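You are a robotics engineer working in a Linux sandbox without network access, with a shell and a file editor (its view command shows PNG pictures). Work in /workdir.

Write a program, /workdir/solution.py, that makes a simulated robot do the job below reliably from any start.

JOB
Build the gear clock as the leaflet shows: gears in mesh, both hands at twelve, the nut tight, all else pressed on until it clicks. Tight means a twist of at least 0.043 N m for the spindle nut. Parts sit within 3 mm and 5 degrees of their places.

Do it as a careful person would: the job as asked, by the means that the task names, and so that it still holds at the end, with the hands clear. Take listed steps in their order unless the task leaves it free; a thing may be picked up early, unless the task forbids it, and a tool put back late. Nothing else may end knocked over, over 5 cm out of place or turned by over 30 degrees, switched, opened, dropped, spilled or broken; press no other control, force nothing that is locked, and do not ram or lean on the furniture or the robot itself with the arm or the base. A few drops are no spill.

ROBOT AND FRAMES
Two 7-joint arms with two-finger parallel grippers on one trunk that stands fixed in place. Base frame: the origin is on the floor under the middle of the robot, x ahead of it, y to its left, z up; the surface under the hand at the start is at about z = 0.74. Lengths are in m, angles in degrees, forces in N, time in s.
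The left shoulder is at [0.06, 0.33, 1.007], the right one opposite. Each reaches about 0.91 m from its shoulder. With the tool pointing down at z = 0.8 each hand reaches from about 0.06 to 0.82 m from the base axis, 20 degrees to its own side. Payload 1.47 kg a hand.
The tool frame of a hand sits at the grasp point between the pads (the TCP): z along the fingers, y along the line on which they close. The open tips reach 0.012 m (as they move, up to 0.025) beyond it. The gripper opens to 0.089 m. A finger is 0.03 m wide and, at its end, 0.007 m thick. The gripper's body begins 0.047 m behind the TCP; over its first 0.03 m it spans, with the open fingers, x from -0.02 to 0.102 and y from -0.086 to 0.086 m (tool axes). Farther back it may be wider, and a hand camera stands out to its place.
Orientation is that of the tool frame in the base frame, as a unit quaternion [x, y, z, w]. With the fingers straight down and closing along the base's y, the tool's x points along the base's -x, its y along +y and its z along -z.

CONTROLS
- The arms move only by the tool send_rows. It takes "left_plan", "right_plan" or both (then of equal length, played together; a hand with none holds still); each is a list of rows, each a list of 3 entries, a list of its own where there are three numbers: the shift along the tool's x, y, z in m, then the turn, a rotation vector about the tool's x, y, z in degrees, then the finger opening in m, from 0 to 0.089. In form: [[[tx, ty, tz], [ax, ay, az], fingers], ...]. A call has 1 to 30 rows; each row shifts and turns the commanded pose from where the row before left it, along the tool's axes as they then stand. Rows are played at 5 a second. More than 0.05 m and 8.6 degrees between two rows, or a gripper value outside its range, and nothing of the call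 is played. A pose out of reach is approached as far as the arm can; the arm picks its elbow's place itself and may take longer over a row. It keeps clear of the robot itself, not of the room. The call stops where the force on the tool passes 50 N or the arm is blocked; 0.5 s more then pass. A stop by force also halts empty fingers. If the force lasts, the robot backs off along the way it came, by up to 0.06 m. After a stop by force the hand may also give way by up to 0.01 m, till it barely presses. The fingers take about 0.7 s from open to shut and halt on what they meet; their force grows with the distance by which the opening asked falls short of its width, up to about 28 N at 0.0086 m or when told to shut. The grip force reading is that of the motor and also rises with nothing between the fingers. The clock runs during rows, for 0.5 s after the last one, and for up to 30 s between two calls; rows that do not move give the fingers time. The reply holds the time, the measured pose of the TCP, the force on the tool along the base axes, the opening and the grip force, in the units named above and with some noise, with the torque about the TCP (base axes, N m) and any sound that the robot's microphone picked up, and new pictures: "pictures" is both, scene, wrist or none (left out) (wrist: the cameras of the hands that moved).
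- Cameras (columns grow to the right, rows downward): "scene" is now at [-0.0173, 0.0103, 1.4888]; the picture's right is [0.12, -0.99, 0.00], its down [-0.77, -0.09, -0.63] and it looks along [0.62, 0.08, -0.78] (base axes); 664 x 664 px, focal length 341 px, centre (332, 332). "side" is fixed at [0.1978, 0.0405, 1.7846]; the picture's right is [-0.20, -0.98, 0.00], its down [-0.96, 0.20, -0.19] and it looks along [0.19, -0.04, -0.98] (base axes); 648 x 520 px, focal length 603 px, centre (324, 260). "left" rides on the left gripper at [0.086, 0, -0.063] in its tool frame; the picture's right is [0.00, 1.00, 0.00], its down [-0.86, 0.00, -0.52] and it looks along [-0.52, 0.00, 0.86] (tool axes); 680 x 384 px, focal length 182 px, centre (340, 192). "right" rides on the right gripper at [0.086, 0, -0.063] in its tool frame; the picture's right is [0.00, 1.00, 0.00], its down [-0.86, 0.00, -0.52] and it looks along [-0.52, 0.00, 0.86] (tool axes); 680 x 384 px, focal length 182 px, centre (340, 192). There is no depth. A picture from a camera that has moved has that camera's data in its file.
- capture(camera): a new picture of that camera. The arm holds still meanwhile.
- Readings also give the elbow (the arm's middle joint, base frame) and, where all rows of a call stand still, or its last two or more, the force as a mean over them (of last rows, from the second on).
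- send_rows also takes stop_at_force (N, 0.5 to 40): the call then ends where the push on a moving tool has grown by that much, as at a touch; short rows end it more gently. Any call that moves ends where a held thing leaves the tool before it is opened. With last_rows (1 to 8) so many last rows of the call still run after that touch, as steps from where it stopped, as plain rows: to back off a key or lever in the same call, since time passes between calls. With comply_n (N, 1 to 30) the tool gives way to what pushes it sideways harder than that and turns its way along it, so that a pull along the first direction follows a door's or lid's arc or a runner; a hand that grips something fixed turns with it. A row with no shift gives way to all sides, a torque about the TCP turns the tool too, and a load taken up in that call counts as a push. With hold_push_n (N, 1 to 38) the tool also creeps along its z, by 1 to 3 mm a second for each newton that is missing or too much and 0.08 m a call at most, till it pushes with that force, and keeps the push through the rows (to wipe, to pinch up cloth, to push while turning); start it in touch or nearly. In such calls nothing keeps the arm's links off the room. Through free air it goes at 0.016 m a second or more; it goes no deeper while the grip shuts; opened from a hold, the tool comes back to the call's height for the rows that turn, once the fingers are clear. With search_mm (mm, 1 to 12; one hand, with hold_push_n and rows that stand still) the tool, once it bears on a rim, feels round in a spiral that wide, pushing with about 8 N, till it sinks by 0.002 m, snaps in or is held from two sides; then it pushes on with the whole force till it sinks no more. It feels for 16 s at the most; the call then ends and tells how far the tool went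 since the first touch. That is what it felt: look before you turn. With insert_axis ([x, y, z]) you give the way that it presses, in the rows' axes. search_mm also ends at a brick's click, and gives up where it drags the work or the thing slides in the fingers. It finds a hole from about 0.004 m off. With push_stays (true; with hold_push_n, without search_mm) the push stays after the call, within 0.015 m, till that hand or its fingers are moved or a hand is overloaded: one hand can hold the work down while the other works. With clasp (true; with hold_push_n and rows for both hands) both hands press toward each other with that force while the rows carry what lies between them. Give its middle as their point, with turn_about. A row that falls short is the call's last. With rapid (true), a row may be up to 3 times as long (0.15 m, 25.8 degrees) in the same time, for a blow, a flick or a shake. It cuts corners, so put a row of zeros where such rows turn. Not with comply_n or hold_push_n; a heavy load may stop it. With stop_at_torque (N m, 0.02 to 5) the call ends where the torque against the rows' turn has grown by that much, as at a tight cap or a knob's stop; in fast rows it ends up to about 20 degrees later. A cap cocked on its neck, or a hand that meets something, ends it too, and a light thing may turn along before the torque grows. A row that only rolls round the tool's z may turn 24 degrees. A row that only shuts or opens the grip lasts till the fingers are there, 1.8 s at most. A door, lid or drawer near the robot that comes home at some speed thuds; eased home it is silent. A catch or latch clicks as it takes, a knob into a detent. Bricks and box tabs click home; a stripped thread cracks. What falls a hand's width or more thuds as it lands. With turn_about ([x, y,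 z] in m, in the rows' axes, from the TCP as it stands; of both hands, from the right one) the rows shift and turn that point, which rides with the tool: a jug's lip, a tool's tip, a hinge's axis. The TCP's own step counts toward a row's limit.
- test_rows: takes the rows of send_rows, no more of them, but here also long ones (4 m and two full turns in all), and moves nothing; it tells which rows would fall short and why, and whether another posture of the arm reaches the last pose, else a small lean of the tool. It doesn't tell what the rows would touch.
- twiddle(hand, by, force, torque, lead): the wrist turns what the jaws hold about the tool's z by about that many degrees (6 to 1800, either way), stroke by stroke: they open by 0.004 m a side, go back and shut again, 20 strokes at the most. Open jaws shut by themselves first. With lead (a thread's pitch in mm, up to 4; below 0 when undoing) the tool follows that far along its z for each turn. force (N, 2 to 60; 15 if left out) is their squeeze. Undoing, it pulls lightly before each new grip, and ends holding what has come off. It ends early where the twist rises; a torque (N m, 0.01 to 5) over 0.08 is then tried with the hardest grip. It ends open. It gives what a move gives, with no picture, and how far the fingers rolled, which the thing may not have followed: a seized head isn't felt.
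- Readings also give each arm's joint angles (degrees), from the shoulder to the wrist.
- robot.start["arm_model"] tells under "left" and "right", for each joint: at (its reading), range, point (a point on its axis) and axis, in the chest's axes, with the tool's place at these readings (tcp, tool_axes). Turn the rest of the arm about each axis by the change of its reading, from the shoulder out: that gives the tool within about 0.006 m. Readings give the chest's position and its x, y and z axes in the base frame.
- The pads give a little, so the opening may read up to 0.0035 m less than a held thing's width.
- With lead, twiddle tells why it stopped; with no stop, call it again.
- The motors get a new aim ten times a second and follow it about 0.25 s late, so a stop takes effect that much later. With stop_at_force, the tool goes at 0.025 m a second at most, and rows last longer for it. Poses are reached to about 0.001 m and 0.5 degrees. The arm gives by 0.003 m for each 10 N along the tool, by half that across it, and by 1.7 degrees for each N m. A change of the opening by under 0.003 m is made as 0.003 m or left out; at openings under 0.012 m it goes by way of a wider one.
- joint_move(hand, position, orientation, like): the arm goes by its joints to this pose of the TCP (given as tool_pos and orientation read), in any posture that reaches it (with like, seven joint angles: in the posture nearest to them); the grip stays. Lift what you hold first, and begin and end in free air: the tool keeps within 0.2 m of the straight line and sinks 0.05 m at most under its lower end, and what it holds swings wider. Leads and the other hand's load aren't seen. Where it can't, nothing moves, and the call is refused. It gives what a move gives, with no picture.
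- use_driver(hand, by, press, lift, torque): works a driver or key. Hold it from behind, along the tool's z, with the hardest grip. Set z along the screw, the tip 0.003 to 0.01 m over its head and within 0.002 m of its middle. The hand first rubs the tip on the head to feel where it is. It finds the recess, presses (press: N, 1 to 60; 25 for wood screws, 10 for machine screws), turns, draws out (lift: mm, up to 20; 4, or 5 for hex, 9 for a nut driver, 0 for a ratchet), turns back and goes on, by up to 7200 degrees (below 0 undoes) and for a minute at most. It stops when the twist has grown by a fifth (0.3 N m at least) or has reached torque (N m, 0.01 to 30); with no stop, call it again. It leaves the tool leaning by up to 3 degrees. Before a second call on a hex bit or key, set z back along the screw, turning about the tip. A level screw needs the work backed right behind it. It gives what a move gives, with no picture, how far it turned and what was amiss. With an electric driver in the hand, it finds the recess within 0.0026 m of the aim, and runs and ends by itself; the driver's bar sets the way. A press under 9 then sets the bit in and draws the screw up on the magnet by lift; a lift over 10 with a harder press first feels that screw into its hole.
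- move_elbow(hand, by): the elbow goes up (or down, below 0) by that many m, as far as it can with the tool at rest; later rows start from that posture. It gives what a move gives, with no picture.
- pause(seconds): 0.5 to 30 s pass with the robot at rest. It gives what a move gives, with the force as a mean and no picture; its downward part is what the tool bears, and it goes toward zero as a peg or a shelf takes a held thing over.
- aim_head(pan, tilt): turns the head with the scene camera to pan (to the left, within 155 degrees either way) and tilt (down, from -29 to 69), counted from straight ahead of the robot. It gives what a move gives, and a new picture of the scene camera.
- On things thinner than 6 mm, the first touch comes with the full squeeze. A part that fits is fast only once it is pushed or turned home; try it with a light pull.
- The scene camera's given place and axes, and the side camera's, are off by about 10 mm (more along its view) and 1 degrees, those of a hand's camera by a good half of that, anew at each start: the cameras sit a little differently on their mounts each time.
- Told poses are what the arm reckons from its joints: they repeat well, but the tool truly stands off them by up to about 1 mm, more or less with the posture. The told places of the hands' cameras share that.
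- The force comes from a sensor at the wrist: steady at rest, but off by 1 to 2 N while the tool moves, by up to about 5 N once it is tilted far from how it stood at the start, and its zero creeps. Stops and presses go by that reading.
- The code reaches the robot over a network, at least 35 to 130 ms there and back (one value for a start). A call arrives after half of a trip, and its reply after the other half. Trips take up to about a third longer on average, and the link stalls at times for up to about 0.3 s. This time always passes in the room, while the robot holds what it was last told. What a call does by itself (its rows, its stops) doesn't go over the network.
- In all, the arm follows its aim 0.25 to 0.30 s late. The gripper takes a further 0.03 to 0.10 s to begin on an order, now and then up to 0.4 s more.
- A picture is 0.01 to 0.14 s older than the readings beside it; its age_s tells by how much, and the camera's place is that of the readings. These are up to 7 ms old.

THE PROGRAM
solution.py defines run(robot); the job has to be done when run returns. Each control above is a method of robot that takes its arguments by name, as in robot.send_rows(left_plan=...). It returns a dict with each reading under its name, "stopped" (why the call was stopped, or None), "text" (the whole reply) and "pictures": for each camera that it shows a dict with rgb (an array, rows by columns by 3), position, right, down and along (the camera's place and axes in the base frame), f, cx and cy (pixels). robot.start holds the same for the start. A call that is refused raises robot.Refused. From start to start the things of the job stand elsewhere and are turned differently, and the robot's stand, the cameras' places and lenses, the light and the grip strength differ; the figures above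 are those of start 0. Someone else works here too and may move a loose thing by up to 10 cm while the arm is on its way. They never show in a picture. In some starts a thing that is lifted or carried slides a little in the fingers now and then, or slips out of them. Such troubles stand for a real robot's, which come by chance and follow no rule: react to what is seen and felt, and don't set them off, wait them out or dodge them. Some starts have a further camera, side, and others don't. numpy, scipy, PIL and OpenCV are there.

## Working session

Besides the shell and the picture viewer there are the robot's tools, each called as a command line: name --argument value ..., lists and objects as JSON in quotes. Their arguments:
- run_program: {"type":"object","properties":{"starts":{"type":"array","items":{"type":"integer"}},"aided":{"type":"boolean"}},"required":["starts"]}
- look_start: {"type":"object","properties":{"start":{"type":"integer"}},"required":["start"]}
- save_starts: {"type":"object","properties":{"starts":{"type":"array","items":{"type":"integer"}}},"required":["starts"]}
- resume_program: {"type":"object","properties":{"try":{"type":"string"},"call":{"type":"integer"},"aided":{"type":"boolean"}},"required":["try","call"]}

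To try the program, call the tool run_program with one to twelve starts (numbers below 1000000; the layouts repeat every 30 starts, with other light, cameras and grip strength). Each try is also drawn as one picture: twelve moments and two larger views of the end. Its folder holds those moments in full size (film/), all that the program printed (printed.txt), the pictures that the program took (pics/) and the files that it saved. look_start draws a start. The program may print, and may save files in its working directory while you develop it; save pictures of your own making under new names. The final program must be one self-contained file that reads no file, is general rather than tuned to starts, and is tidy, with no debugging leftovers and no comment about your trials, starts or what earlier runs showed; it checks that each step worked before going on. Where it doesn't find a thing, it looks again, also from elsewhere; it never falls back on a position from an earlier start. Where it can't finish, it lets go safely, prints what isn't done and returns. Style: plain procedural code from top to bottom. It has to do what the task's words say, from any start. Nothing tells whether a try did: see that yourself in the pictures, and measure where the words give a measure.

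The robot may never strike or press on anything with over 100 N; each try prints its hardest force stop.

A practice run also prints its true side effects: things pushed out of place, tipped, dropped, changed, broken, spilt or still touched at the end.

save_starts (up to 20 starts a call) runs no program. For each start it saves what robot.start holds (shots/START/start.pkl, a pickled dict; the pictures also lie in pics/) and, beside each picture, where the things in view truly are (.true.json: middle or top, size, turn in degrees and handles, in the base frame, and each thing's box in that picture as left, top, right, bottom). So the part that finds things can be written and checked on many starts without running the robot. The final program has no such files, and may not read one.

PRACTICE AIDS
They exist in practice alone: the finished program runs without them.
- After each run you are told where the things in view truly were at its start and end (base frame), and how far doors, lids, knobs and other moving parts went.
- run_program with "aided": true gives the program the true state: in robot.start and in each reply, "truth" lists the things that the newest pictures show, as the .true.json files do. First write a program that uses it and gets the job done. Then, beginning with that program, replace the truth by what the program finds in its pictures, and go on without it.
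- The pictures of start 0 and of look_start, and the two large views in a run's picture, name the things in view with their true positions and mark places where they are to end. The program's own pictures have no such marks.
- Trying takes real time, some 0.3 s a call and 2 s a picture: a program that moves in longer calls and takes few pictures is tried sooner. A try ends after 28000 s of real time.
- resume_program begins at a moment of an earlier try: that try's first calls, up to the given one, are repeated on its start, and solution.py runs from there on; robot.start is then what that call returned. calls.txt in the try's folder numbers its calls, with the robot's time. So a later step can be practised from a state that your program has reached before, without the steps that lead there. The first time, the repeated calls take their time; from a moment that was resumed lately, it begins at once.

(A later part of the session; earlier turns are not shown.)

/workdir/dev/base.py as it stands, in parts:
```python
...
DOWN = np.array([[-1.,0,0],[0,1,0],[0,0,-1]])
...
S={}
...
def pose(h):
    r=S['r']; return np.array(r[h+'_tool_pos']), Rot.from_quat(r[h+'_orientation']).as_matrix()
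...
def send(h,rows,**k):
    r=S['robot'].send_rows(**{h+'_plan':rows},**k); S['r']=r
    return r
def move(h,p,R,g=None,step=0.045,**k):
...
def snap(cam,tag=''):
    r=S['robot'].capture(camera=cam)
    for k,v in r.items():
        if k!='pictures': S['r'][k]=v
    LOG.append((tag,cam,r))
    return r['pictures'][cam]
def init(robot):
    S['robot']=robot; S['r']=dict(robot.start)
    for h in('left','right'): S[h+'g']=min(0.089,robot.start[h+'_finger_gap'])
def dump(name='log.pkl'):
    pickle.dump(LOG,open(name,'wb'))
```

View /workdir/dev/a.png

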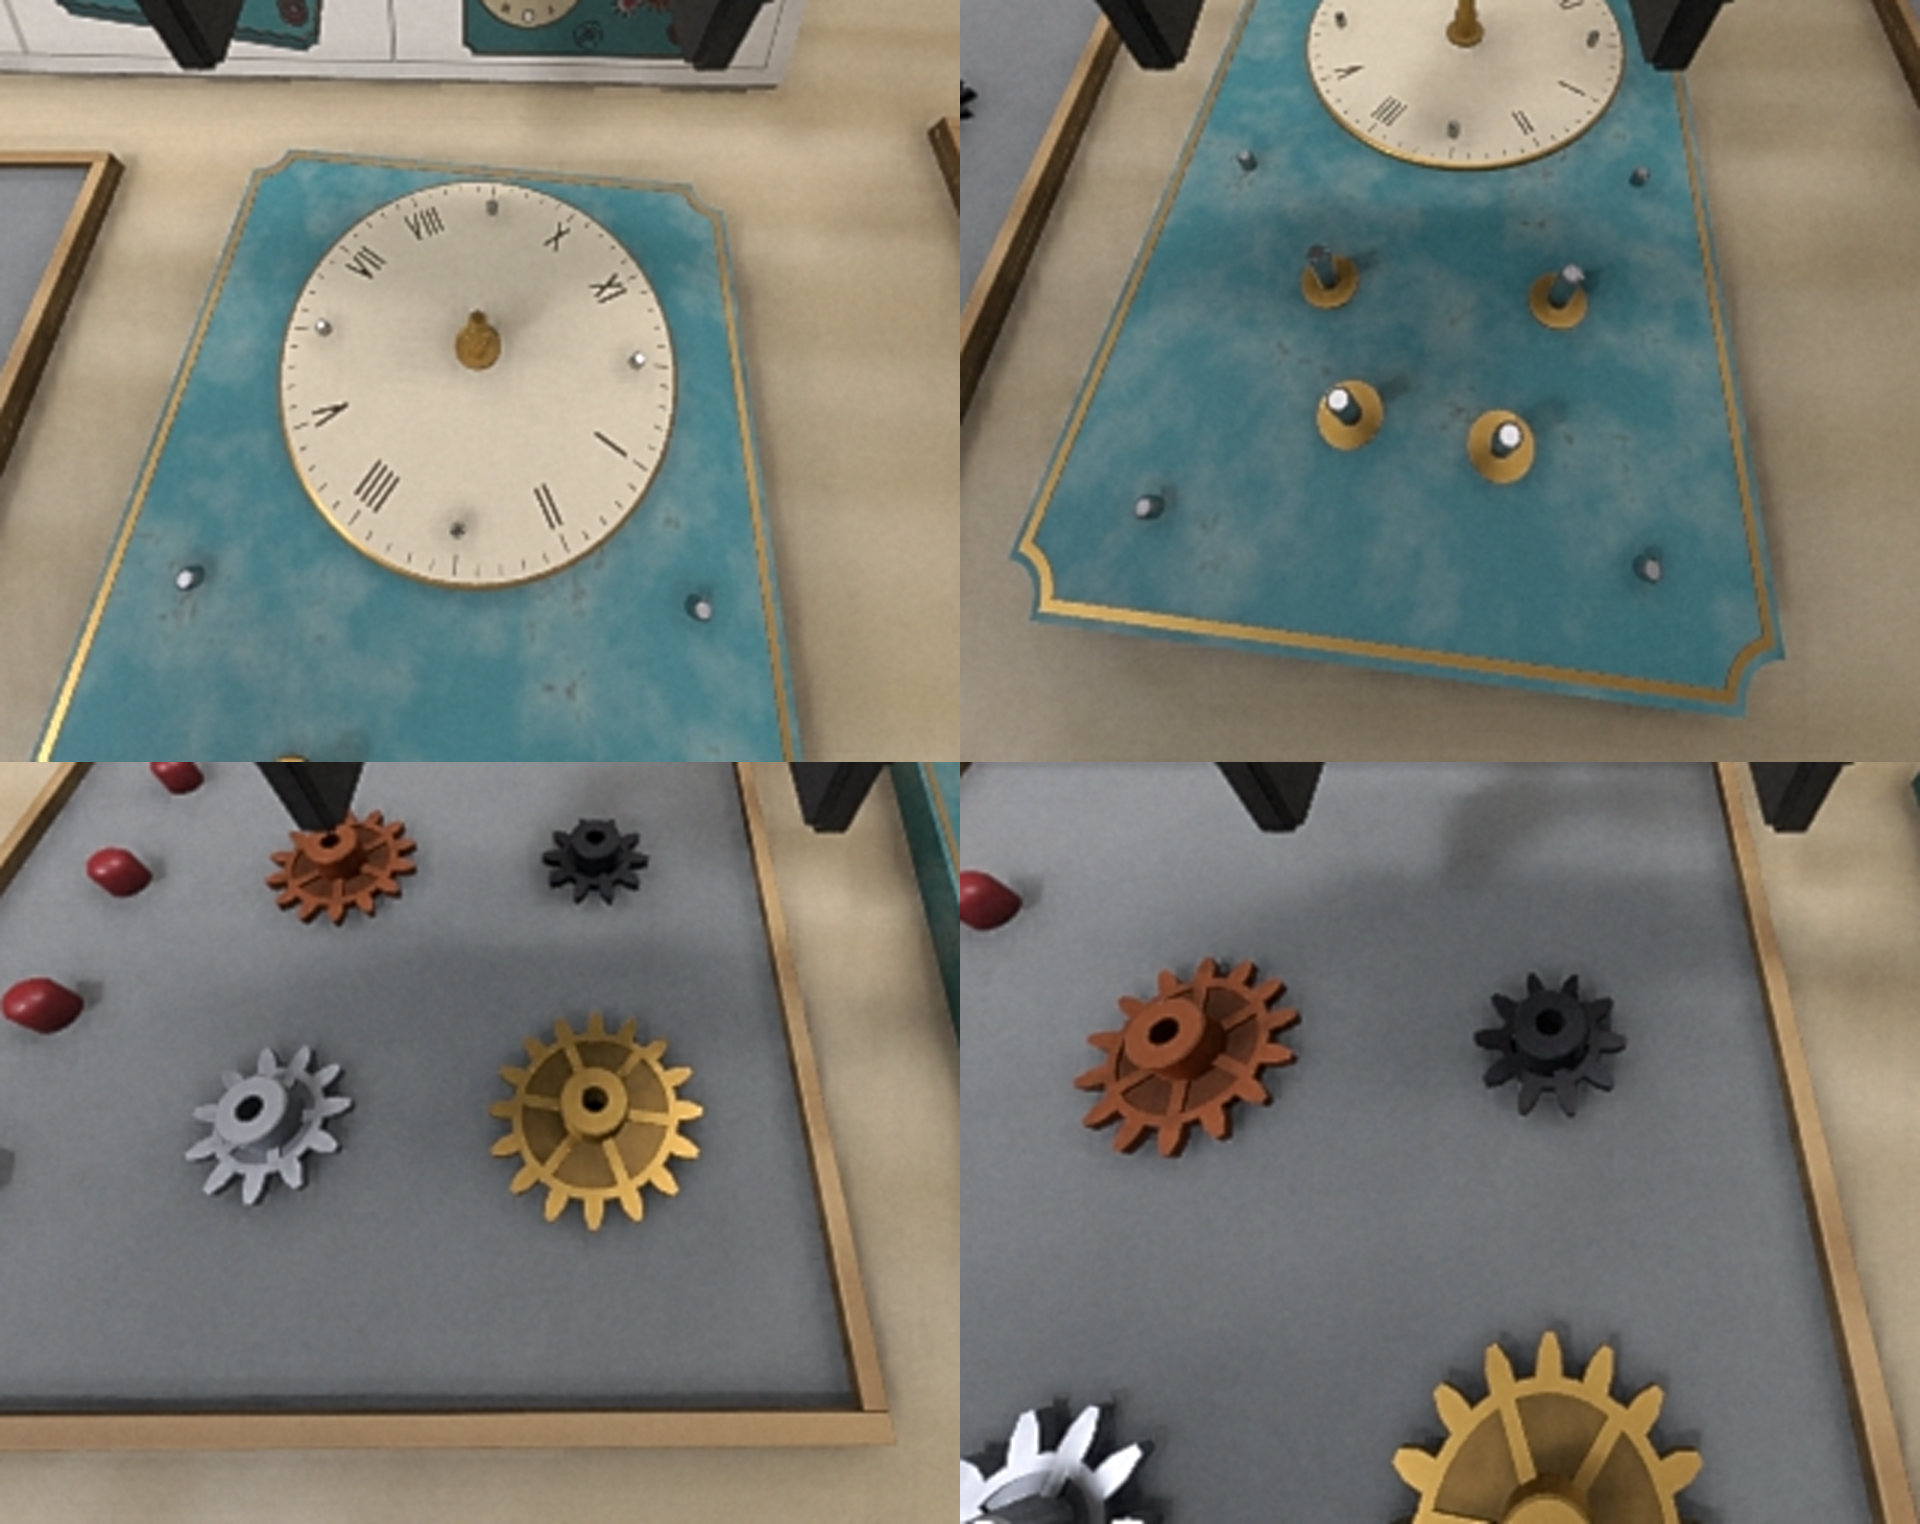

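View /workdir/dev/b.png

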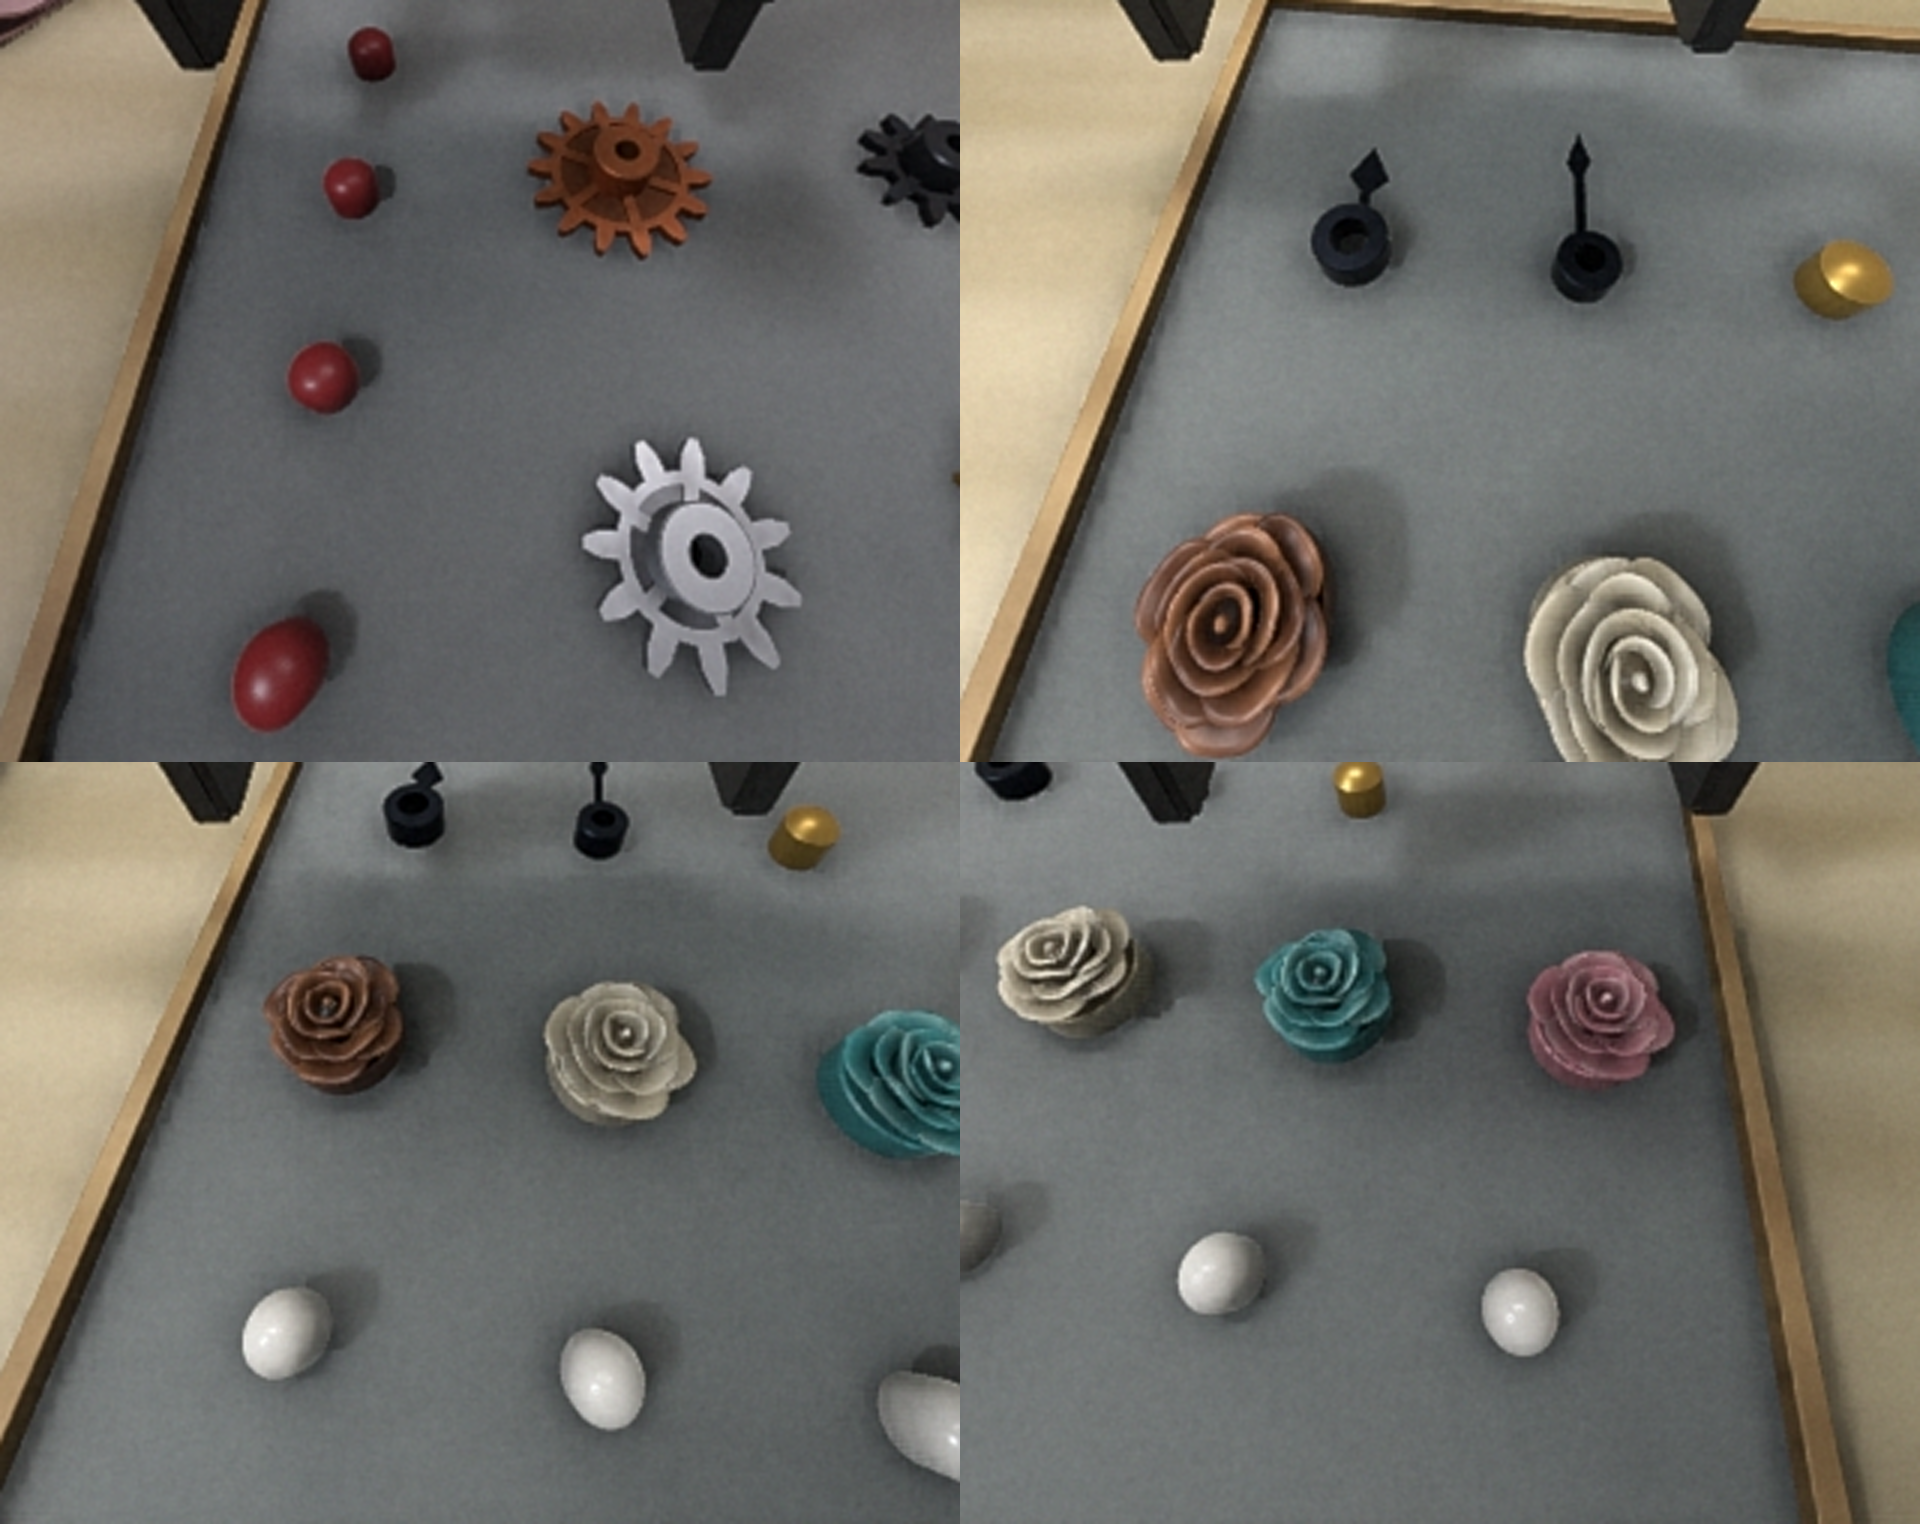

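```bash
cd /workdir; python3 -c "
import pickle
for i in range(30):
    s=pickle.load(open(f'shots/{i}/start.pkl','rb'))
    print(i,s['left_joint angles'],s['right_joint angles'],s['left_orientation'], s['pictures']['left']['f'], s['chest position'])
"
cat > dev/e2.py <<'E'
def show(h,r,tag=''):
    p,R=pose(h)
    print(tag,np.round(p*1000,1),np.round(Rot.from_matrix(R@DOWN.T).as_rotvec(degrees=True),2),'t',r['clock'],'F',r[h+'_force'],r[h+'_moment'],'gap',r[h+'_finger_gap'],r[h+'_finger_force'],r['stopped'])
def run(robot):
    init(robot)
    h='right'
    r=move(h,[0.40,-0.05,0.85],DOWN)
    print(r['text']); print(r.keys())
    Z=[0,0,0]
    for i in range(3): show(h,send(h,[[Z,Z,0.089]]),'still')
    for i in range(6): show(h,send(h,[[[0.0003,0,0],Z,0.089]]),'x.3')
    for i in range(6): show(h,send(h,[[[-0.0003,0,0],Z,0.089]]),'-x.3')
    for i in range(4): show(h,send(h,[[[0,0.001,0],Z,0.089]]),'y1')
    for i in range(4): show(h,send(h,[[[0,-0.001,0],Z,0.089]]),'-y1')
    for i in range(3): 
        show(h,send(h,[[[0,0,0.02],Z,0.089]]),'z20')
        show(h,send(h,[[Z,Z,0.089]]*2),'still')
        show(h,send(h,[[[0,0,-0.02],Z,0.089]]),'-z20')
        r=robot.pause(seconds=0.5); S['r']=r; show(h,r,'pause')
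    print(robot.test_rows(right_plan=[[[-0.4,0.2,0],Z,0.089]]))
    move(h,[0.56,-0.13,0.85],DOWN)
    for g in (0.089,0.06,0.04,0.03,0.02,0.013,0.0):
        move(h,[0.57,-0.13,0.775],DOWN,g)
        send(h,[[Z,Z,g]]*3)
        r=send(h,[[[0,0,0.002],Z,g]]*15,stop_at_force=3); show(h,r,'touch %g'%g)
        r=send(h,[[Z,Z,g]]*3); show(h,r,'  rest')
        snap(h,'touch')
    print(r['text'])
    dump()
E
cat dev/base.py dev/e2.py > solution.py
```

```text
0 [34.6, -9.0, -23.3, 122.6, -3.9, 65.7, -166.9] [30.4, -5.0, -0.2, 109.9, 0.2, 75.0, -149.7] [0.0, 1.0, 0.0, 0.0] 181.9 [-0.0001, 0.0, 1.0069]
1 [40.0, -10.2, -12.7, 120.8, -2.4, 69.2, -151.6] [83.2, -20.3, -50.1, 117.8, -15.8, 76.1, -141.1] [0.0, 1.0, 0.0, 0.0] 181.9 [-0.0, -0.0, 1.007]
2 [39.8, -11.5, -13.3, 122.0, -2.7, 69.1, -152.1] [83.4, -16.7, -51.8, 122.0, -14.2, 69.2, -142.1] [-0.002, 1.0, -0.001, 0.0] 181.9 [-0.0001, -0.0001, 1.0069]
3 [38.4, -19.2, -15.1, 121.1, -5.0, 77.5, -154.7] [58.2, -26.6, -20.8, 119.9, -9.2, 85.3, -139.8] [-0.001, 1.0, 0.0, 0.0] 181.9 [-0.0002, 0.0, 1.0072]
4 [49.6, -15.2, -11.0, 116.9, -3.0, 78.0, -140.4] [85.6, -39.9, -59.9, 121.4, -34.1, 82.7, -142.4] [0.0, 1.0, 0.0, 0.001] 181.9 [0.0, -0.0001, 1.0069]
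5 [76.8, -38.8, -43.7, 122.6, -25.6, 87.7, -138.5] [36.0, -9.5, 3.9, 110.0, 0.7, 79.5, -140.2] [-0.003, 1.0, -0.001, 0.0] 181.9 [-0.0, -0.0001, 1.007]
6 [40.2, -10.5, -12.7, 118.1, -2.4, 72.2, -151.5] [-29.4, 21.1, 49.5, 94.9, -16.7, 71.8, -156.5] [-0.001, 1.0, 0.0, 0.0] 181.9 [-0.0001, -0.0001, 1.0071]
7 [-63.5, -28.9, 54.7, 128.2, 24.5, 71.3, 159.1] [30.4, -4.5, -0.1, 114.0, -0.1, 70.6, -149.7] [0.001, 1.0, 0.001, -0.001] 181.9 [-0.0002, 0.0, 1.0069]
8 [37.3, -22.7, -15.7, 122.9, -6.1, 79.0, -156.0] [-56.7, 39.2, 88.7, 101.3, -39.9, 80.4, -140.6] [-0.001, 1.0, 0.0, 0.0] 181.9 [0.0, 0.0001, 1.0069]
9 [61.2, -24.3, -22.6, 118.5, -9.2, 84.3, -138.6] [104.1, -31.7, -85.7, 107.5, -32.5, 77.4, -152.9] [0.0, 1.0, 0.0, 0.0] 181.9 [-0.0, -0.0002, 1.007]
10 [-53.7, 19.7, 65.4, 101.3, -18.9, 71.1, -163.3] [40.9, -12.5, -2.2, 114.7, -0.5, 77.8, -141.1] [-0.001, 1.0, 0.0, 0.0] 181.9 [-0.0, -0.0, 1.007]
11 [105.7, -31.6, -76.4, 116.9, -32.0, 73.9, -138.7] [-57.7, 38.3, 91.3, 103.7, -39.0, 80.1, -138.1] [0.0, 1.0, 0.0, 0.0] 181.9 [-0.0, -0.0001, 1.0071]
12 [45.8, -33.8, -24.6, 123.8, -13.4, 87.6, -154.4] [30.4, -3.9, 0.2, 115.1, 0.0, 68.8, -149.4] [0.0, 1.0, 0.0, 0.0] 181.9 [0.0, -0.0, 1.0069]
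13 [39.4, -14.7, -13.6, 113.9, -3.5, 80.5, -153.3] [80.1, -31.3, -48.3, 124.6, -23.3, 78.5, -138.7] [0.0, 1.0, 0.001, 0.0] 181.9 [0.0001, 0.0002, 1.0072]
14 [27.3, -4.5, 2.9, 115.3, 0.2, 69.2, -149.9] [72.1, -47.8, -38.8, 124.2, -27.9, 95.8, -139.4] [-0.001, 1.0, 0.0, 0.0] 181.9 [-0.0002, 0.0, 1.0071]
15 [39.3, -14.5, -14.2, 123.0, -3.7, 71.2, -153.2] [71.2, -34.7, -54.0, 129.3, -28.4, 74.8, -149.4] [0.0, 1.0, 0.0, 0.0] 181.9 [0.0001, 0.0001, 1.0072]
16 [5.5, 5.2, 22.7, 100.5, -2.1, 74.6, -151.4] [-61.0, -19.2, 47.7, 113.7, 14.3, 79.8, 162.6] [0.0, 1.0, 0.0, 0.0] 181.9 [0.0001, -0.0002, 1.0069]
17 [27.1, -3.7, 3.1, 117.8, 0.2, 66.0, -149.9] [93.0, -44.7, -65.0, 120.0, -39.8, 84.4, -139.0] [0.0, 1.0, 0.0, 0.0] 181.9 [-0.0, 0.0, 1.007]
18 [61.5, -27.1, -23.4, 121.0, -10.5, 84.3, -138.5] [81.7, -30.6, -48.3, 121.4, -22.7, 80.8, -138.5] [0.0, 1.0, 0.001, -0.001] 181.9 [0.0, -0.0001, 1.0068]
19 [38.6, -17.9, -15.2, 125.4, -4.9, 72.0, -154.4] [80.5, -30.3, -48.7, 124.5, -22.9, 77.7, -138.9] [0.0, 1.0, 0.0, 0.0] 181.9 [0.0, -0.0001, 1.0072]
20 [20.4, 2.6, 10.5, 103.3, -0.5, 74.1, -149.0] [73.7, -44.7, -39.8, 122.3, -27.0, 94.5, -139.2] [0.0, 1.0, 0.0, 0.0] 181.9 [-0.0002, 0.0001, 1.007]
21 [39.5, -15.6, -14.3, 118.1, -3.9, 77.1, -153.4] [60.8, -21.7, -21.8, 117.3, -7.9, 83.0, -138.6] [0.0, 1.0, 0.0, 0.0] 181.9 [0.0001, 0.0, 1.0071]
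22 [82.8, -41.0, -47.0, 122.6, -28.8, 88.5, -135.1] [36.5, -6.5, -7.6, 120.0, -0.9, 66.3, -150.7] [-0.001, 1.0, 0.002, 0.0] 181.9 [0.0, -0.0001, 1.0069]
23 [27.1, -3.8, 3.7, 113.4, 0.2, 70.5, -149.3] [102.7, -37.3, -86.8, 104.7, -37.9, 80.2, -155.7] [0.0, 1.0, 0.0, 0.0] 181.9 [-0.0, -0.0001, 1.007]
24 [-69.8, -25.3, 60.2, 124.8, 23.2, 70.0, 159.6] [46.0, -8.6, -16.9, 115.4, -2.6, 72.8, -149.9] [0.0, 1.0, 0.0, 0.0] 181.9 [0.0, 0.0, 1.007]
25 [25.1, 3.1, 10.9, 104.6, -0.6, 72.4, -143.7] [65.8, -26.9, -48.5, 122.1, -20.3, 77.3, -154.7] [0.0, 1.0, 0.0, 0.0] 181.9 [-0.0001, -0.0001, 1.0071]
26 [73.7, -30.5, -44.6, 127.5, -21.5, 76.3, -141.4] [61.3, -23.4, -22.7, 120.2, -8.9, 81.6, -138.4] [0.001, 1.0, 0.001, 0.0] 181.9 [0.0, 0.0002, 1.007]
27 [40.4, -6.6, -11.7, 120.9, -1.5, 65.6, -150.5] [65.9, -24.3, -53.8, 116.8, -19.8, 78.8, -161.4] [-0.001, 1.0, 0.0, 0.0] 181.9 [-0.0, 0.0001, 1.0071]
28 [103.7, -33.0, -74.7, 117.8, -33.0, 74.7, -138.5] [83.1, -21.3, -51.1, 122.0, -17.2, 72.5, -140.7] [-0.001, 1.0, 0.0, 0.0] 181.9 [-0.0002, 0.0, 1.007]
29 [61.2, -24.6, -22.7, 119.8, -9.5, 83.2, -138.3] [78.4, -35.1, -47.3, 126.9, -25.4, 79.6, -138.3] [-0.003, 1.0, 0.001, 0.001] 181.9 [0.0, -0.0001, 1.007]
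```

run_program --starts '[0]'

```text
start 0: the program ran to its end; ended at 68 s after 73 calls; force stops 0; side effects: clock tray b is still touched; picture: runs/004_start0/film.png
truly, at the start (base frame, m): clock plaque middle [0.419, 0.086, 0.764], turned 174.0 degrees; brass gear middle [0.368, 0.277, 0.752], turned 22.0 degrees; silver gear middle [0.366, 0.357, 0.752], turned -13.0 degrees; copper gear middle [0.448, 0.359, 0.752], turned 8.0 degrees; black gear middle [0.45, 0.277, 0.752], turned -20.0 degrees; red axle cap middle [0.35, 0.427, 0.752], turned -90.0 degrees; red axle cap middle [0.396, 0.427, 0.752], turned -90.0 degrees; red axle cap middle [0.442, 0.427, 0.752], turned -90.0 degrees; red axle cap middle [0.488, 0.427, 0.752], turned -90.0 degrees; hour pearl middle [0.366, -0.136, 0.753], turned -97.0 degrees; hour pearl middle [0.36, -0.188, 0.753], turned -97.0 degrees; hour pearl middle [0.354, -0.239, 0.753], turned -97.0 degrees; hour pearl middle [0.348, -0.291, 0.753], turned -97.0 degrees; cream rose stud middle [0.413, -0.196, 0.756], turned -97.0 degrees; pink rose stud middle [0.4, -0.311, 0.756], turned -97.0 degrees; brown rose stud middle [0.42, -0.138, 0.756], turned -97.0 degrees
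truly, at the end (base frame, m): clock plaque middle [0.419, 0.086, 0.764], turned 174.0 degrees; brass gear middle [0.368, 0.277, 0.752], turned 22.0 degrees; silver gear middle [0.366, 0.357, 0.752], turned -13.0 degrees; copper gear middle [0.448, 0.359, 0.752], turned 8.0 degrees; black gear middle [0.45, 0.277, 0.752], turned -20.0 degrees; red axle cap middle [0.35, 0.427, 0.752], turned -90.0 degrees; red axle cap middle [0.396, 0.427, 0.752], turned -90.0 degrees; red axle cap middle [0.442, 0.427, 0.752], turned -90.0 degrees; red axle cap middle [0.488, 0.427, 0.752], turned -90.0 degrees; hour pearl middle [0.366, -0.136, 0.752], turned -97.0 degrees; hour pearl middle [0.36, -0.188, 0.752], turned -97.0 degrees; hour pearl middle [0.354, -0.239, 0.752], turned -97.0 degrees; hour pearl middle [0.348, -0.291, 0.752], turned -97.0 degrees; cream rose stud middle [0.413, -0.196, 0.756], turned -97.0 degrees; pink rose stud middle [0.4, -0.311, 0.756], turned -97.0 degrees; brown rose stud middle [0.42, -0.138, 0.756], turned -97.0 degrees
4 [ 570.1 -130.2  774.7] [-0.23  0.    0.  ] t 48.3 F [-0.3, 0.1, 0.4] [-0.05, -0.03, 0.0] gap 0.0399 0.4 stopped in row 3 (right hand): the force on the tool changed by as much as was asked; the commanded pose now lies on the row's line, as far along as the tool got
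  rest [ 570.  -130.1  774.7] [-0.23 -0.11  0.11] t 49.5 F [-0.2, 0.3, 0.2] [-0.05, -0.03, -0.01] gap 0.0399 0.0 None
move right [ 0.57  -0.13   0.775] err [0.3 0.1 0.5] [0.11 0.46 0.  ] t 50.9 F [-0.8, -0.6, 2.7] gap 0.0301 0.8
touch 0.03 [ 570.  -129.9  775.6] [ 0.11  0.34 -0.11] t 53.3 F [0.0, -0.1, 0.5] [-0.05, 0.02, 0.0] gap 0.0301 0.7 stopped in row 3 (right hand): the force on the tool changed by as much as was asked; the commanded pose now lies on the row's line, as far along as the tool got
  rest [ 570.2 -129.8  775.6] [ 0.11  0.34 -0.11] t 54.5 F [-0.4, 0.1, 0.5] [-0.03, -0.01, -0.01] gap 0.0301 0.2 None
move right [ 0.57  -0.13   0.775] err [-0.4  0.1  0.8] [ 0.23 -0.34  0.  ] t 56.0 F [1.3, 0.1, 2.2] gap 0.0199 0.1
touch 0.02 [ 569.3 -130.   775.8] [ 0.11 -0.11  0.  ] t 58.3 F [-0.2, -0.2, 1.1] [-0.03, -0.02, 0.0] gap 0.0199 0.3 stopped in row 2 (right hand): the force on the tool changed by as much as was asked; the commanded pose now lies on the row's line, as far along as the tool got
  rest [ 569.6 -129.9  775.8] [ 0.23 -0.11 -0.11] t 59.5 F [-0.5, 0.4, 0.2] [-0.06, -0.06, -0.01] gap 0.0199 0.0 None
move right [ 0.57  -0.13   0.775] err [0.  0.  0.8] [-0.34 -0.23 -0.11] t 61.0 F [-0.5, 0.4, 2.2] gap 0.0129 0.0
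touch 0.013 [ 569.8 -130.2  775.8] [-0.34 -0.11 -0.11] t 63.2 F [-0.3, -0.1, 0.6] [-0.05, -0.04, 0.0] gap 0.0129 0.2 stopped in row 2 (right hand): the force on the tool changed by as much as was asked; the commanded pose now lies on the row's line, as far along as the tool got
  rest [ 569.9 -129.8  775.9] [-0.34 -0.23 -0.11] t 64.5 F [0.0, 0.1, 0.1] [-0.04, 0.03, 0.0] gap 0.0129 0.0 None
move right [ 0.57  -0.13   0.775] err [ 0.1 -1.1  0. ] [0.11 0.46 0.  ] t 65.4 F [-0.3, 0.0, 0.6] gap 0.0 21.9
touch 0 [ 570.  -130.9  775. ] [0.11 0.46 0.  ] t 67.8 F [0.0, 0.3, 0.3] [-0.05, 0.02, 0.0] gap 0.0 21.6 stopped in row 3 (right hand): the force on the tool changed by as much as was asked; the commanded pose now lies on the row's line, as far along as the tool got
  rest [ 570.1 -130.9  775. ] [0.11 0.46 0.  ] t 68.3 F [0.2, 0.2, 0.0] [-0.03, 0.03, 0.0] gap 0.0 22.4 stopped in row 1 (right hand): the held thing left the tool; the commanded pose is now the measured one
taken
```

```bash
cd /workdir; cut -c1-330 runs/004_start0/printed.txt | head -82
```

```text
move right [ 0.4  -0.05  0.85] err [-0.3 -0.2 -0.1] [ 0.    0.11 -0.23] t 1.6 F [0.1, 0.1, 0.1] gap 0.0889 0.0
clock: 1.6
left_tool_pos: [0.4836, 0.256, 0.9867]
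left_orientation: [0.001, 1.0, 0.0, 0.0]
left_force: [0.1, -0.1, -0.2]
left_moment: [0.02, 0.01, 0.0]
left_finger_gap: 0.0889
left_finger_force: 0.2
left_joint angles: [34.6, -9.0, -23.3, 122.6, -3.9, 65.7, -166.9]
left_elbow: [0.073, 0.3458, 1.304]
right_tool_pos: [0.3997, -0.0502, 0.8499]
right_orientation: [0.002, 1.0, 0.0, -0.001]
right_force: [0.1, 0.1, 0.1]
right_moment: [0.0, 0.02, -0.01]
right_finger_gap: 0.0889
right_finger_force: 0.0
right_joint angles: [34.1, 4.3, 5.3, 132.8, -0.5, 42.9, -140.0]
right_elbow: [0.1192, -0.2841, 1.295]
right joints allow a turn about the tool's z of: [310.0, -30.0]
chest position: [-0.0001, 0.0001, 1.0069]
chest axes: [[1.0, 0.0, 0.0], [0.0, 1.0, -0.0001], [0.0, 0.0001, 1.0]]
head pan, tilt: [6.9, 51.2]
dict_keys(['stopped', 'text', 'clock', 'left_tool_pos', 'left_orientation', 'left_force', 'left_moment', 'left_finger_gap', 'left_finger_force', 'left_joint angles', 'left_elbow', 'right_tool_pos', 'right_orientation', 'right_force', 'right_moment', 'right_finger_gap', 'right_finger_force', 'right_joint angles', 'right_elbow', "
still [399.8 -50.4 850.1] [ 0.11  0.   -0.23] t 2.4 F [0.0, 0.0, 0.1] [0.0, 0.0, 0.0] gap 0.0889 0.1 None
still [399.9 -50.3 850.1] [ 0.11  0.   -0.23] t 3.3 F [-0.1, 0.0, 0.1] [0.01, -0.01, 0.0] gap 0.0889 0.0 None
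still [399.9 -50.3 850.1] [ 0.11  0.   -0.23] t 4.1 F [0.1, 0.1, 0.0] [-0.01, 0.02, 0.0] gap 0.0889 0.1 None
x.3 [399.9 -50.3 850.1] [ 0.11  0.   -0.23] t 4.9 F [-0.1, -0.1, 0.0] [0.02, 0.0, 0.01] gap 0.0889 0.0 None
x.3 [399.9 -50.4 850.1] [ 0.11  0.   -0.23] t 5.7 F [-0.2, 0.1, 0.0] [-0.02, -0.02, 0.01] gap 0.0889 0.1 None
x.3 [399.  -50.4 850.1] [ 0.11  0.   -0.23] t 6.5 F [-0.1, 0.0, 0.0] [0.01, -0.01, 0.0] gap 0.0889 0.1 None
x.3 [399.  -50.5 850.2] [ 0.11  0.   -0.23] t 7.4 F [-0.1, -0.1, -0.1] [0.03, -0.02, 0.01] gap 0.0889 0.1 None
x.3 [399.  -50.5 850.2] [ 0.11  0.   -0.23] t 8.2 F [0.1, 0.3, -0.2] [-0.04, 0.03, 0.0] gap 0.0889 0.1 None
x.3 [398.  -49.6 850.1] [ 0.11  0.   -0.23] t 9.0 F [0.0, 0.1, 0.0] [0.0, 0.0, 0.01] gap 0.0889 0.1 None
-x.3 [398.8 -49.7 850.3] [ 0.11  0.   -0.23] t 9.8 F [0.1, 0.0, 0.0] [-0.01, 0.02, 0.0] gap 0.0889 0.0 None
-x.3 [398.8 -49.6 850.3] [ 0.11  0.   -0.23] t 10.7 F [0.1, 0.0, 0.0] [0.0, 0.02, 0.01] gap 0.0889 0.0 None
-x.3 [398.8 -49.6 850.3] [ 0.11  0.   -0.23] t 11.5 F [0.3, 0.1, 0.2] [-0.01, 0.05, 0.0] gap 0.0889 0.0 None
-x.3 [399.8 -50.5 850.5] [ 0.11  0.   -0.23] t 12.3 F [0.2, 0.1, 0.4] [-0.01, 0.02, 0.0] gap 0.0889 0.1 None
-x.3 [399.7 -50.4 850.5] [ 0.11  0.   -0.23] t 13.1 F [0.0, -0.1, 0.2] [0.02, 0.01, 0.0] gap 0.0889 0.1 None
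-x.3 [399.7 -50.4 850.5] [ 0.11  0.   -0.23] t 13.9 F [0.4, 0.2, 0.4] [-0.03, 0.05, 0.0] gap 0.0889 0.1 None
y1 [399.6 -49.3 850.1] [ 0.11  0.   -0.23] t 14.8 F [0.1, 0.1, 0.3] [-0.01, 0.02, 0.01] gap 0.0889 0.1 None
y1 [399.4 -48.1 850.1] [ 0.11  0.   -0.23] t 15.6 F [-0.1, 0.0, 0.0] [-0.01, -0.02, 0.0] gap 0.0889 0.0 None
y1 [400.6 -46.9 850.3] [ 0.11  0.   -0.23] t 16.4 F [-0.1, 0.1, 0.2] [-0.02, -0.01, 0.0] gap 0.0889 0.0 None
y1 [400.3 -45.9 850.2] [ 0.11  0.   -0.23] t 17.2 F [-0.2, 0.0, -0.3] [0.0, -0.03, 0.0] gap 0.0889 0.2 None
-y1 [400.4 -47.2 850. ] [ 0.11  0.   -0.23] t 18.1 F [-0.1, 0.3, 0.1] [-0.04, -0.02, 0.0] gap 0.0889 0.2 None
-y1 [400.7 -48.3 850.1] [ 0.11  0.   -0.23] t 18.9 F [-0.1, 0.2, 0.0] [-0.03, -0.01, 0.0] gap 0.0889 0.2 None
-y1 [399.8 -49.5 850.2] [ 0.11  0.   -0.23] t 19.7 F [-0.2, -0.2, 0.0] [0.03, -0.01, 0.0] gap 0.0889 0.0 None
-y1 [399.7 -50.4 850. ] [ 0.11  0.   -0.23] t 20.5 F [0.0, 0.2, 0.0] [-0.03, 0.01, 0.0] gap 0.0889 0.1 None
z20 [400.  -50.4 829.4] [ 0.11  0.11 -0.23] t 21.4 F [0.0, 0.3, 0.3] [-0.06, 0.01, 0.02] gap 0.0889 0.1 None
still [399.9 -50.5 829.6] [ 0.11  0.   -0.23] t 22.4 F [0.0, 0.1, 0.1] [-0.02, 0.0, 0.0] gap 0.0889 0.0 None
-z20 [399.9 -50.2 849.3] [ 0.11  0.   -0.23] t 23.2 F [0.2, 0.4, -0.3] [-0.07, 0.02, 0.0] gap 0.0889 0.0 None
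pause [400.  -50.1 849.9] [ 0.11  0.   -0.23] t 24.3 F [0.0, 0.5, -0.2] [-0.07, 0.0, 0.0] gap 0.0889 0.1 None
z20 [399.7 -49.8 829.7] [ 0.11  0.   -0.23] t 25.1 F [0.0, -0.2, 0.2] [0.02, 0.0, 0.0] gap 0.0889 0.2 None
still [399.8 -49.9 829.5] [ 0.11  0.   -0.23] t 26.1 F [-0.2, -0.1, 0.0] [0.0, -0.02, 0.0] gap 0.0889 0.0 None
-z20 [400.  -50.7 849.2] [ 0.11  0.   -0.23] t 26.9 F [-0.3, -0.1, -0.1] [0.02, -0.02, 0.0] gap 0.0889 0.1 None
pause [400.1 -50.3 850. ] [ 0.11  0.   -0.23] t 28.0 F [-0.2, 0.2, -0.2] [-0.04, -0.03, 0.0] gap 0.0889 0.1 None
z20 [400.1 -49.6 830. ] [ 0.11  0.   -0.23] t 28.9 F [0.1, 0.2, 0.0] [-0.04, 0.01, 0.01] gap 0.0889 0.0 None
still [399.8 -50.  829.9] [ 0.11  0.   -0.23] t 29.9 F [-0.1, 0.3, -0.1] [-0.06, -0.02, 0.0] gap 0.0889 0.0 None
-z20 [399.5 -49.9 849.9] [ 0.23  0.   -0.23] t 30.7 F [-0.2, 0.0, 0.0] [0.0, -0.02, 0.0] gap 0.0889 0.1 None
pause [399.7 -49.9 849.7] [ 0.11  0.   -0.23] t 31.8 F [0.1, 0.2, -0.2] [-0.03, 0.02, 0.0] gap 0.0889 0.1 None
{'stopped': None, 'text': 'right hand would fall short: row 1 (row 1: the arm is stretched; short by 0.166 m and 0.0 degrees; no clear posture reaches the last pose from here)', 'right hand would fall short': 'row 1 (row 1: the arm is stretched; short by 0.166 m and 0.0 degrees; no clear posture reaches the last pose from here)'
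move right [ 0.56 -0.13  0.85] err [ 0.7  0.7 -0.2] [0.11 0.11 0.23] t 33.3 F [-0.3, 0.5, 0.0] gap 0.0889 0.1
move right [ 0.57  -0.13   0.775] err [-0.7 -0.4 -0.3] [-0.11  0.    0.11] t 34.5 F [-0.4, 0.3, 0.2] gap 0.0889 0.0
touch 0.089 [ 570.2 -130.   762.7] [-0.23  0.    0.  ] t 37.9 F [-0.3, 0.0, 0.8] [-0.05, 0.01, -0.01] gap 0.0889 0.1 stopped in row 8 (right hand): the force on the tool changed by as much as was asked; the commanded pose now lies on the row's line, as far along as the tool got
  rest [ 570.2 -130.   762.8] [-0.11 -0.11  0.  ] t 39.1 F [-0.1, 0.4, 0.2] [-0.07, 0.0, -0.01] gap 0.0889 0.1 None
move right [ 0.57  -0.13   0.775] err [-0.4 -0.1  0.5] [-0.11 -0.11  0.11] t 40.6 F [-0.1, 0.2, -0.3] gap 0.0598 0.1
touch 0.06 [ 570.  -130.3  771.6] [-0.23  0.    0.  ] t 43.3 F [-0.3, 0.2, 0.4] [-0.07, -0.02, 0.0] gap 0.0598 0.1 stopped in row 4 (right hand): the force on the tool changed by as much as was asked; the commanded pose now lies on the row's line, as far along as the tool got
  rest [ 570.  -130.4  771.6] [-0.11 -0.11  0.11] t 44.5 F [-0.1, 0.3, 0.4] [-0.06, -0.01, 0.0] gap 0.0598 0.3 None
move right [ 0.57  -0.13   0.775] err [ 0.  -0.2 -0.3] [-0.23  0.    0.  ] t 45.9 F [-0.4, 0.8, 0.3] gap 0.0399 0.0
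touch 0.04 [ 570.1 -130.2  774.7] [-0.23  0.    0.  ] t 48.3 F [-0.3, 0.1, 0.4] [-0.05, -0.03, 0.0] gap 0.0399 0.4 stopped in row 3 (right hand): the force on the tool changed by as much as was asked; the commanded pose now lies on the row's line, as far along as the tool got
  rest [ 570.  -130.1  774.7] [-0.23 -0.11  0.11] t 49.5 F [-0.2, 0.3, 0.2] [-0.05, -0.03, -0.01] gap 0.0399 0.0 None
move right [ 0.57  -0.13   0.775] err [0.3 0.1 0.5] [0.11 0.46 0.  ] t 50.9 F [-0.8, -0.6, 2.7] gap 0.0301 0.8
touch 0.03 [ 570.  -129.9  775.6] [ 0.11  0.34 -0.11] t 53.3 F [0.0, -0.1, 0.5] [-0.05, 0.02, 0.0] gap 0.0301 0.7 stopped in row 3 (right hand): the force on the tool changed by as much as was asked; the commanded pose now lies on the row's line, as far along as the tool got
  rest [ 570.2 -129.8  775.6] [ 0.11  0.34 -0.11] t 54.5 F [-0.4, 0.1, 0.5] [-0.03, -0.01, -0.01] gap 0.0301 0.2 None
move right [ 0.57  -0.13   0.775] err [-0.4  0.1  0.8] [ 0.23 -0.34  0.  ] t 56.0 F [1.3, 0.1, 2.2] gap 0.0199 0.1
touch 0.02 [ 569.3 -130.   775.8] [ 0.11 -0.11  0.  ] t 58.3 F [-0.2, -0.2, 1.1] [-0.03, -0.02, 0.0] gap 0.0199 0.3 stopped in row 2 (right hand): the force on the tool changed by as much as was asked; the commanded pose now lies on the row's line, as far along as the tool got
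  rest [ 569.6 -129.9  775.8] [ 0.23 -0.11 -0.11] t 59.5 F [-0.5, 0.4, 0.2] [-0.06, -0.06, -0.01] gap 0.0199 0.0 None
move right [ 0.57  -0.13   0.775] err [0.  0.  0.8] [-0.34 -0.23 -0.11] t 61.0 F [-0.5, 0.4, 2.2] gap 0.0129 0.0
touch 0.013 [ 569.8 -130.2  775.8] [-0.34 -0.11 -0.11] t 63.2 F [-0.3, -0.1, 0.6] [-0.05, -0.04, 0.0] gap 0.0129 0.2 stopped in row 2 (right hand): the force on the tool changed by as much as was asked; the commanded pose now lies on the row's line, as far along as the tool got
  rest [ 569.9 -129.8  775.9] [-0.34 -0.23 -0.11] t 64.5 F [0.0, 0.1, 0.1] [-0.04, 0.03, 0.0] gap 0.0129 0.0 None
move right [ 0.57  -0.13   0.775] err [ 0.1 -1.1  0. ] [0.11 0.46 0.  ] t 65.4 F [-0.3, 0.0, 0.6] gap 0.0 21.9
touch 0 [ 570.  -130.9  775. ] [0.11 0.46 0.  ] t 67.8 F [0.0, 0.3, 0.3] [-0.05, 0.02, 0.0] gap 0.0 21.6 stopped in row 3 (right hand): the force on the tool changed by as much as was asked; the commanded pose now lies on the row's line, as far along as the tool got
  rest [ 570.1 -130.9  775. ] [0.11 0.46 0.  ] t 68.3 F [0.2, 0.2, 0.0] [-0.03, 0.03, 0.0] gap 0.0 22.4 stopped in row 1 (right hand): the held thing left the tool; the commanded pose is now the measured one
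taken
```

```bash
cd /workdir; cat > dev/base.py <<'E'
import numpy as np, pickle, time
from scipy.spatial.transform import Rotation as Rot
DOWN = np.array([[-1.,0,0],[0,1,0],[0,0,-1]])
Z=[0,0,0]
CAM=np.array([0.086,0,-0.063])
def rz(d): return Rot.from_euler('z',d,degrees=True).as_matrix()
def ry(d): return Rot.from_euler('y',d,degrees=True).as_matrix()
def rx(d): return Rot.from_euler('x',d,degrees=True).as_matrix()
S={}
LOG=[]
def pose(h):
    r=S['r']; return np.array(r[h+'_tool_pos']), Rot.from_quat(r[h+'_orientation']).as_matrix()
def rows_to(p0,R0,p1,R1,g,step=0.045,turn=8.0,nmin=1):
    rv=Rot.from_matrix(R0.T@R1).as_rotvec()
    n=max(nmin,int(np.ceil(np.linalg.norm(p1-p0)/step)),int(np.ceil(np.degrees(np.linalg.norm(rv))/turn)))
    rows=[];R=R0
    for i in range(n):
        rows.append([list(R.T@(p1-p0)/n),list(np.degrees(rv/n)),g])
        R=R@Rot.from_rotvec(rv/n).as_matrix()
    return rows
def send(h,rows,**k):
    r=S['robot'].send_rows(**{h+'_plan':rows},**k); S['r']=r
    p,R=S[h]
    for s,t,g in rows:
        p=p+R@np.array(s); R=R@Rot.from_rotvec(t,degrees=True).as_matrix()
    S[h]=(p,R); S[h+'g']=rows[-1][2]
    if r['stopped'] or 'hold_push_n' in k: S[h]=(pose(h)[0],R)
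    return r
def show(h,tag=''):
    r=S['r'];p,R=pose(h)
    print(tag,np.round(p*1000,1),'err',np.round((p-S[h][0])*1000,1),np.round(Rot.from_matrix(R@S[h][1].T).as_rotvec(degrees=True),2),'t',r['clock'],'F',r[h+'_force'],r[h+'_moment'],'gap',r[h+'_finger_gap'],r[h+'_finger_force'],r['stopped'] or '',{k:v for k,v in r.items() if not k.startswith(('left','right','chest','head','text','pictures','clock','stopped','truth','arm_model'))} or '')
def move(h,p,R=None,g=None,step=0.045,wait=1,**k):
    if g is None: g=S[h+'g']
    p0,R0=S[h]
    if R is None: R=R0
    rows=rows_to(p0,R0,np.array(p,float),R,g,step)+[[Z,Z,g]]*wait
    while rows:
        r=send(h,rows[:30],**k); rows=rows[30:]
        if r['stopped']: break
    show(h,'move '+h)
    return r
def snap(cam,tag=''):
    r=S['robot'].capture(camera=cam)
    p=dict(r['pictures'][cam]); p['tag']=tag; p['cam']=cam
    p['read']={k:v for k,v in S['r'].items() if k not in('pictures','truth','arm_model')}
    LOG.append(p)
    return p
def init(robot):
    S['robot']=robot; S['r']=dict(robot.start)
    for h in('left','right'): S[h+'g']=min(0.089,robot.start[h+'_finger_gap']); S[h]=pose(h)
def dump(name='log.pkl'):
    pickle.dump(LOG,open(name,'wb'))
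E
cat > dev/e3.py <<'E'
def view(h,target,yaw,pitch,back,z,tag):
    R=rz(yaw)@ry(-pitch)@DOWN
    cam=np.array([target[0],target[1],0])-rz(yaw)@np.array([back,0,0])
    p=cam-R@CAM; p[2]=z
    move(h,p,R,wait=2); snap(h,tag)
def run(robot):
    init(robot)
    move('right',[0.35,-0.38,1.0],rz(-30)@DOWN)
    c=np.array([0.419,0.086]); dial=np.array([0.476,0.080]); gear=np.array([0.35,0.093])
    for h,sg in (('left',1),('right',-1)):
        move(h,[0.42,0.09,0.95],rz(sg*20)@DOWN)
        for yaw in (10,70,130,190):
            for tgt,z,back in ((c,0.90,0.04),(gear,0.815,0.02),(dial,0.815,0.02)):
                if yaw==190 and tgt is dial: tgt=dial-[0.03,0]
                view(h,tgt,sg*yaw,0,back,z,'plaque')
        move(h,[0.42,0.09,0.9],rz(sg*100)@DOWN)
        if h=='left':
            for yaw in (90,10):
                for tgt in (gear,dial):
                    view(h,tgt,yaw,30,0.06,0.825,'plaque')
            move(h,[0.42,0.28,0.9],rz(30)@DOWN)
            for tgt in ([0.368,0.277],[0.366,0.357],[0.448,0.359],[0.45,0.277],[0.396,0.427]):
                view(h,tgt,30,0,0.0,0.785,'parts')
                view(h,tgt,30,0,0.06,0.785,'parts')
                view(h,tgt,30,30,0.06,0.80,'parts')
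            move(h,[0.42,0.28,0.9],rz(30)@DOWN)
            move(h,[0.35,0.42,1.0],rz(40)@DOWN)
        else:
            move(h,[0.42,-0.2,0.9],rz(-20)@DOWN)
            for tgt in ([0.478,-0.145],[0.472,-0.195],[0.467,-0.245],[0.42,-0.138],[0.413,-0.196],[0.406,-0.253],[0.4,-0.311],[0.36,-0.188]):
                view(h,tgt,-20,0,0.0,0.785,'parts')
                view(h,tgt,-20,0,0.06,0.785,'parts')
                view(h,tgt,-20,30,0.06,0.805,'parts')
            move(h,[0.42,-0.2,0.9],rz(-20)@DOWN)
            for g in (0.089,0.06,0.04,0.03,0.025,0.02,0.016,0.013):
                move(h,[0.42,-0.2,0.9],g=g,wait=4); snap(h,'fingers')
    dump()
E
cat dev/base.py dev/e3.py > solution.py
```

```text
(no output)
```

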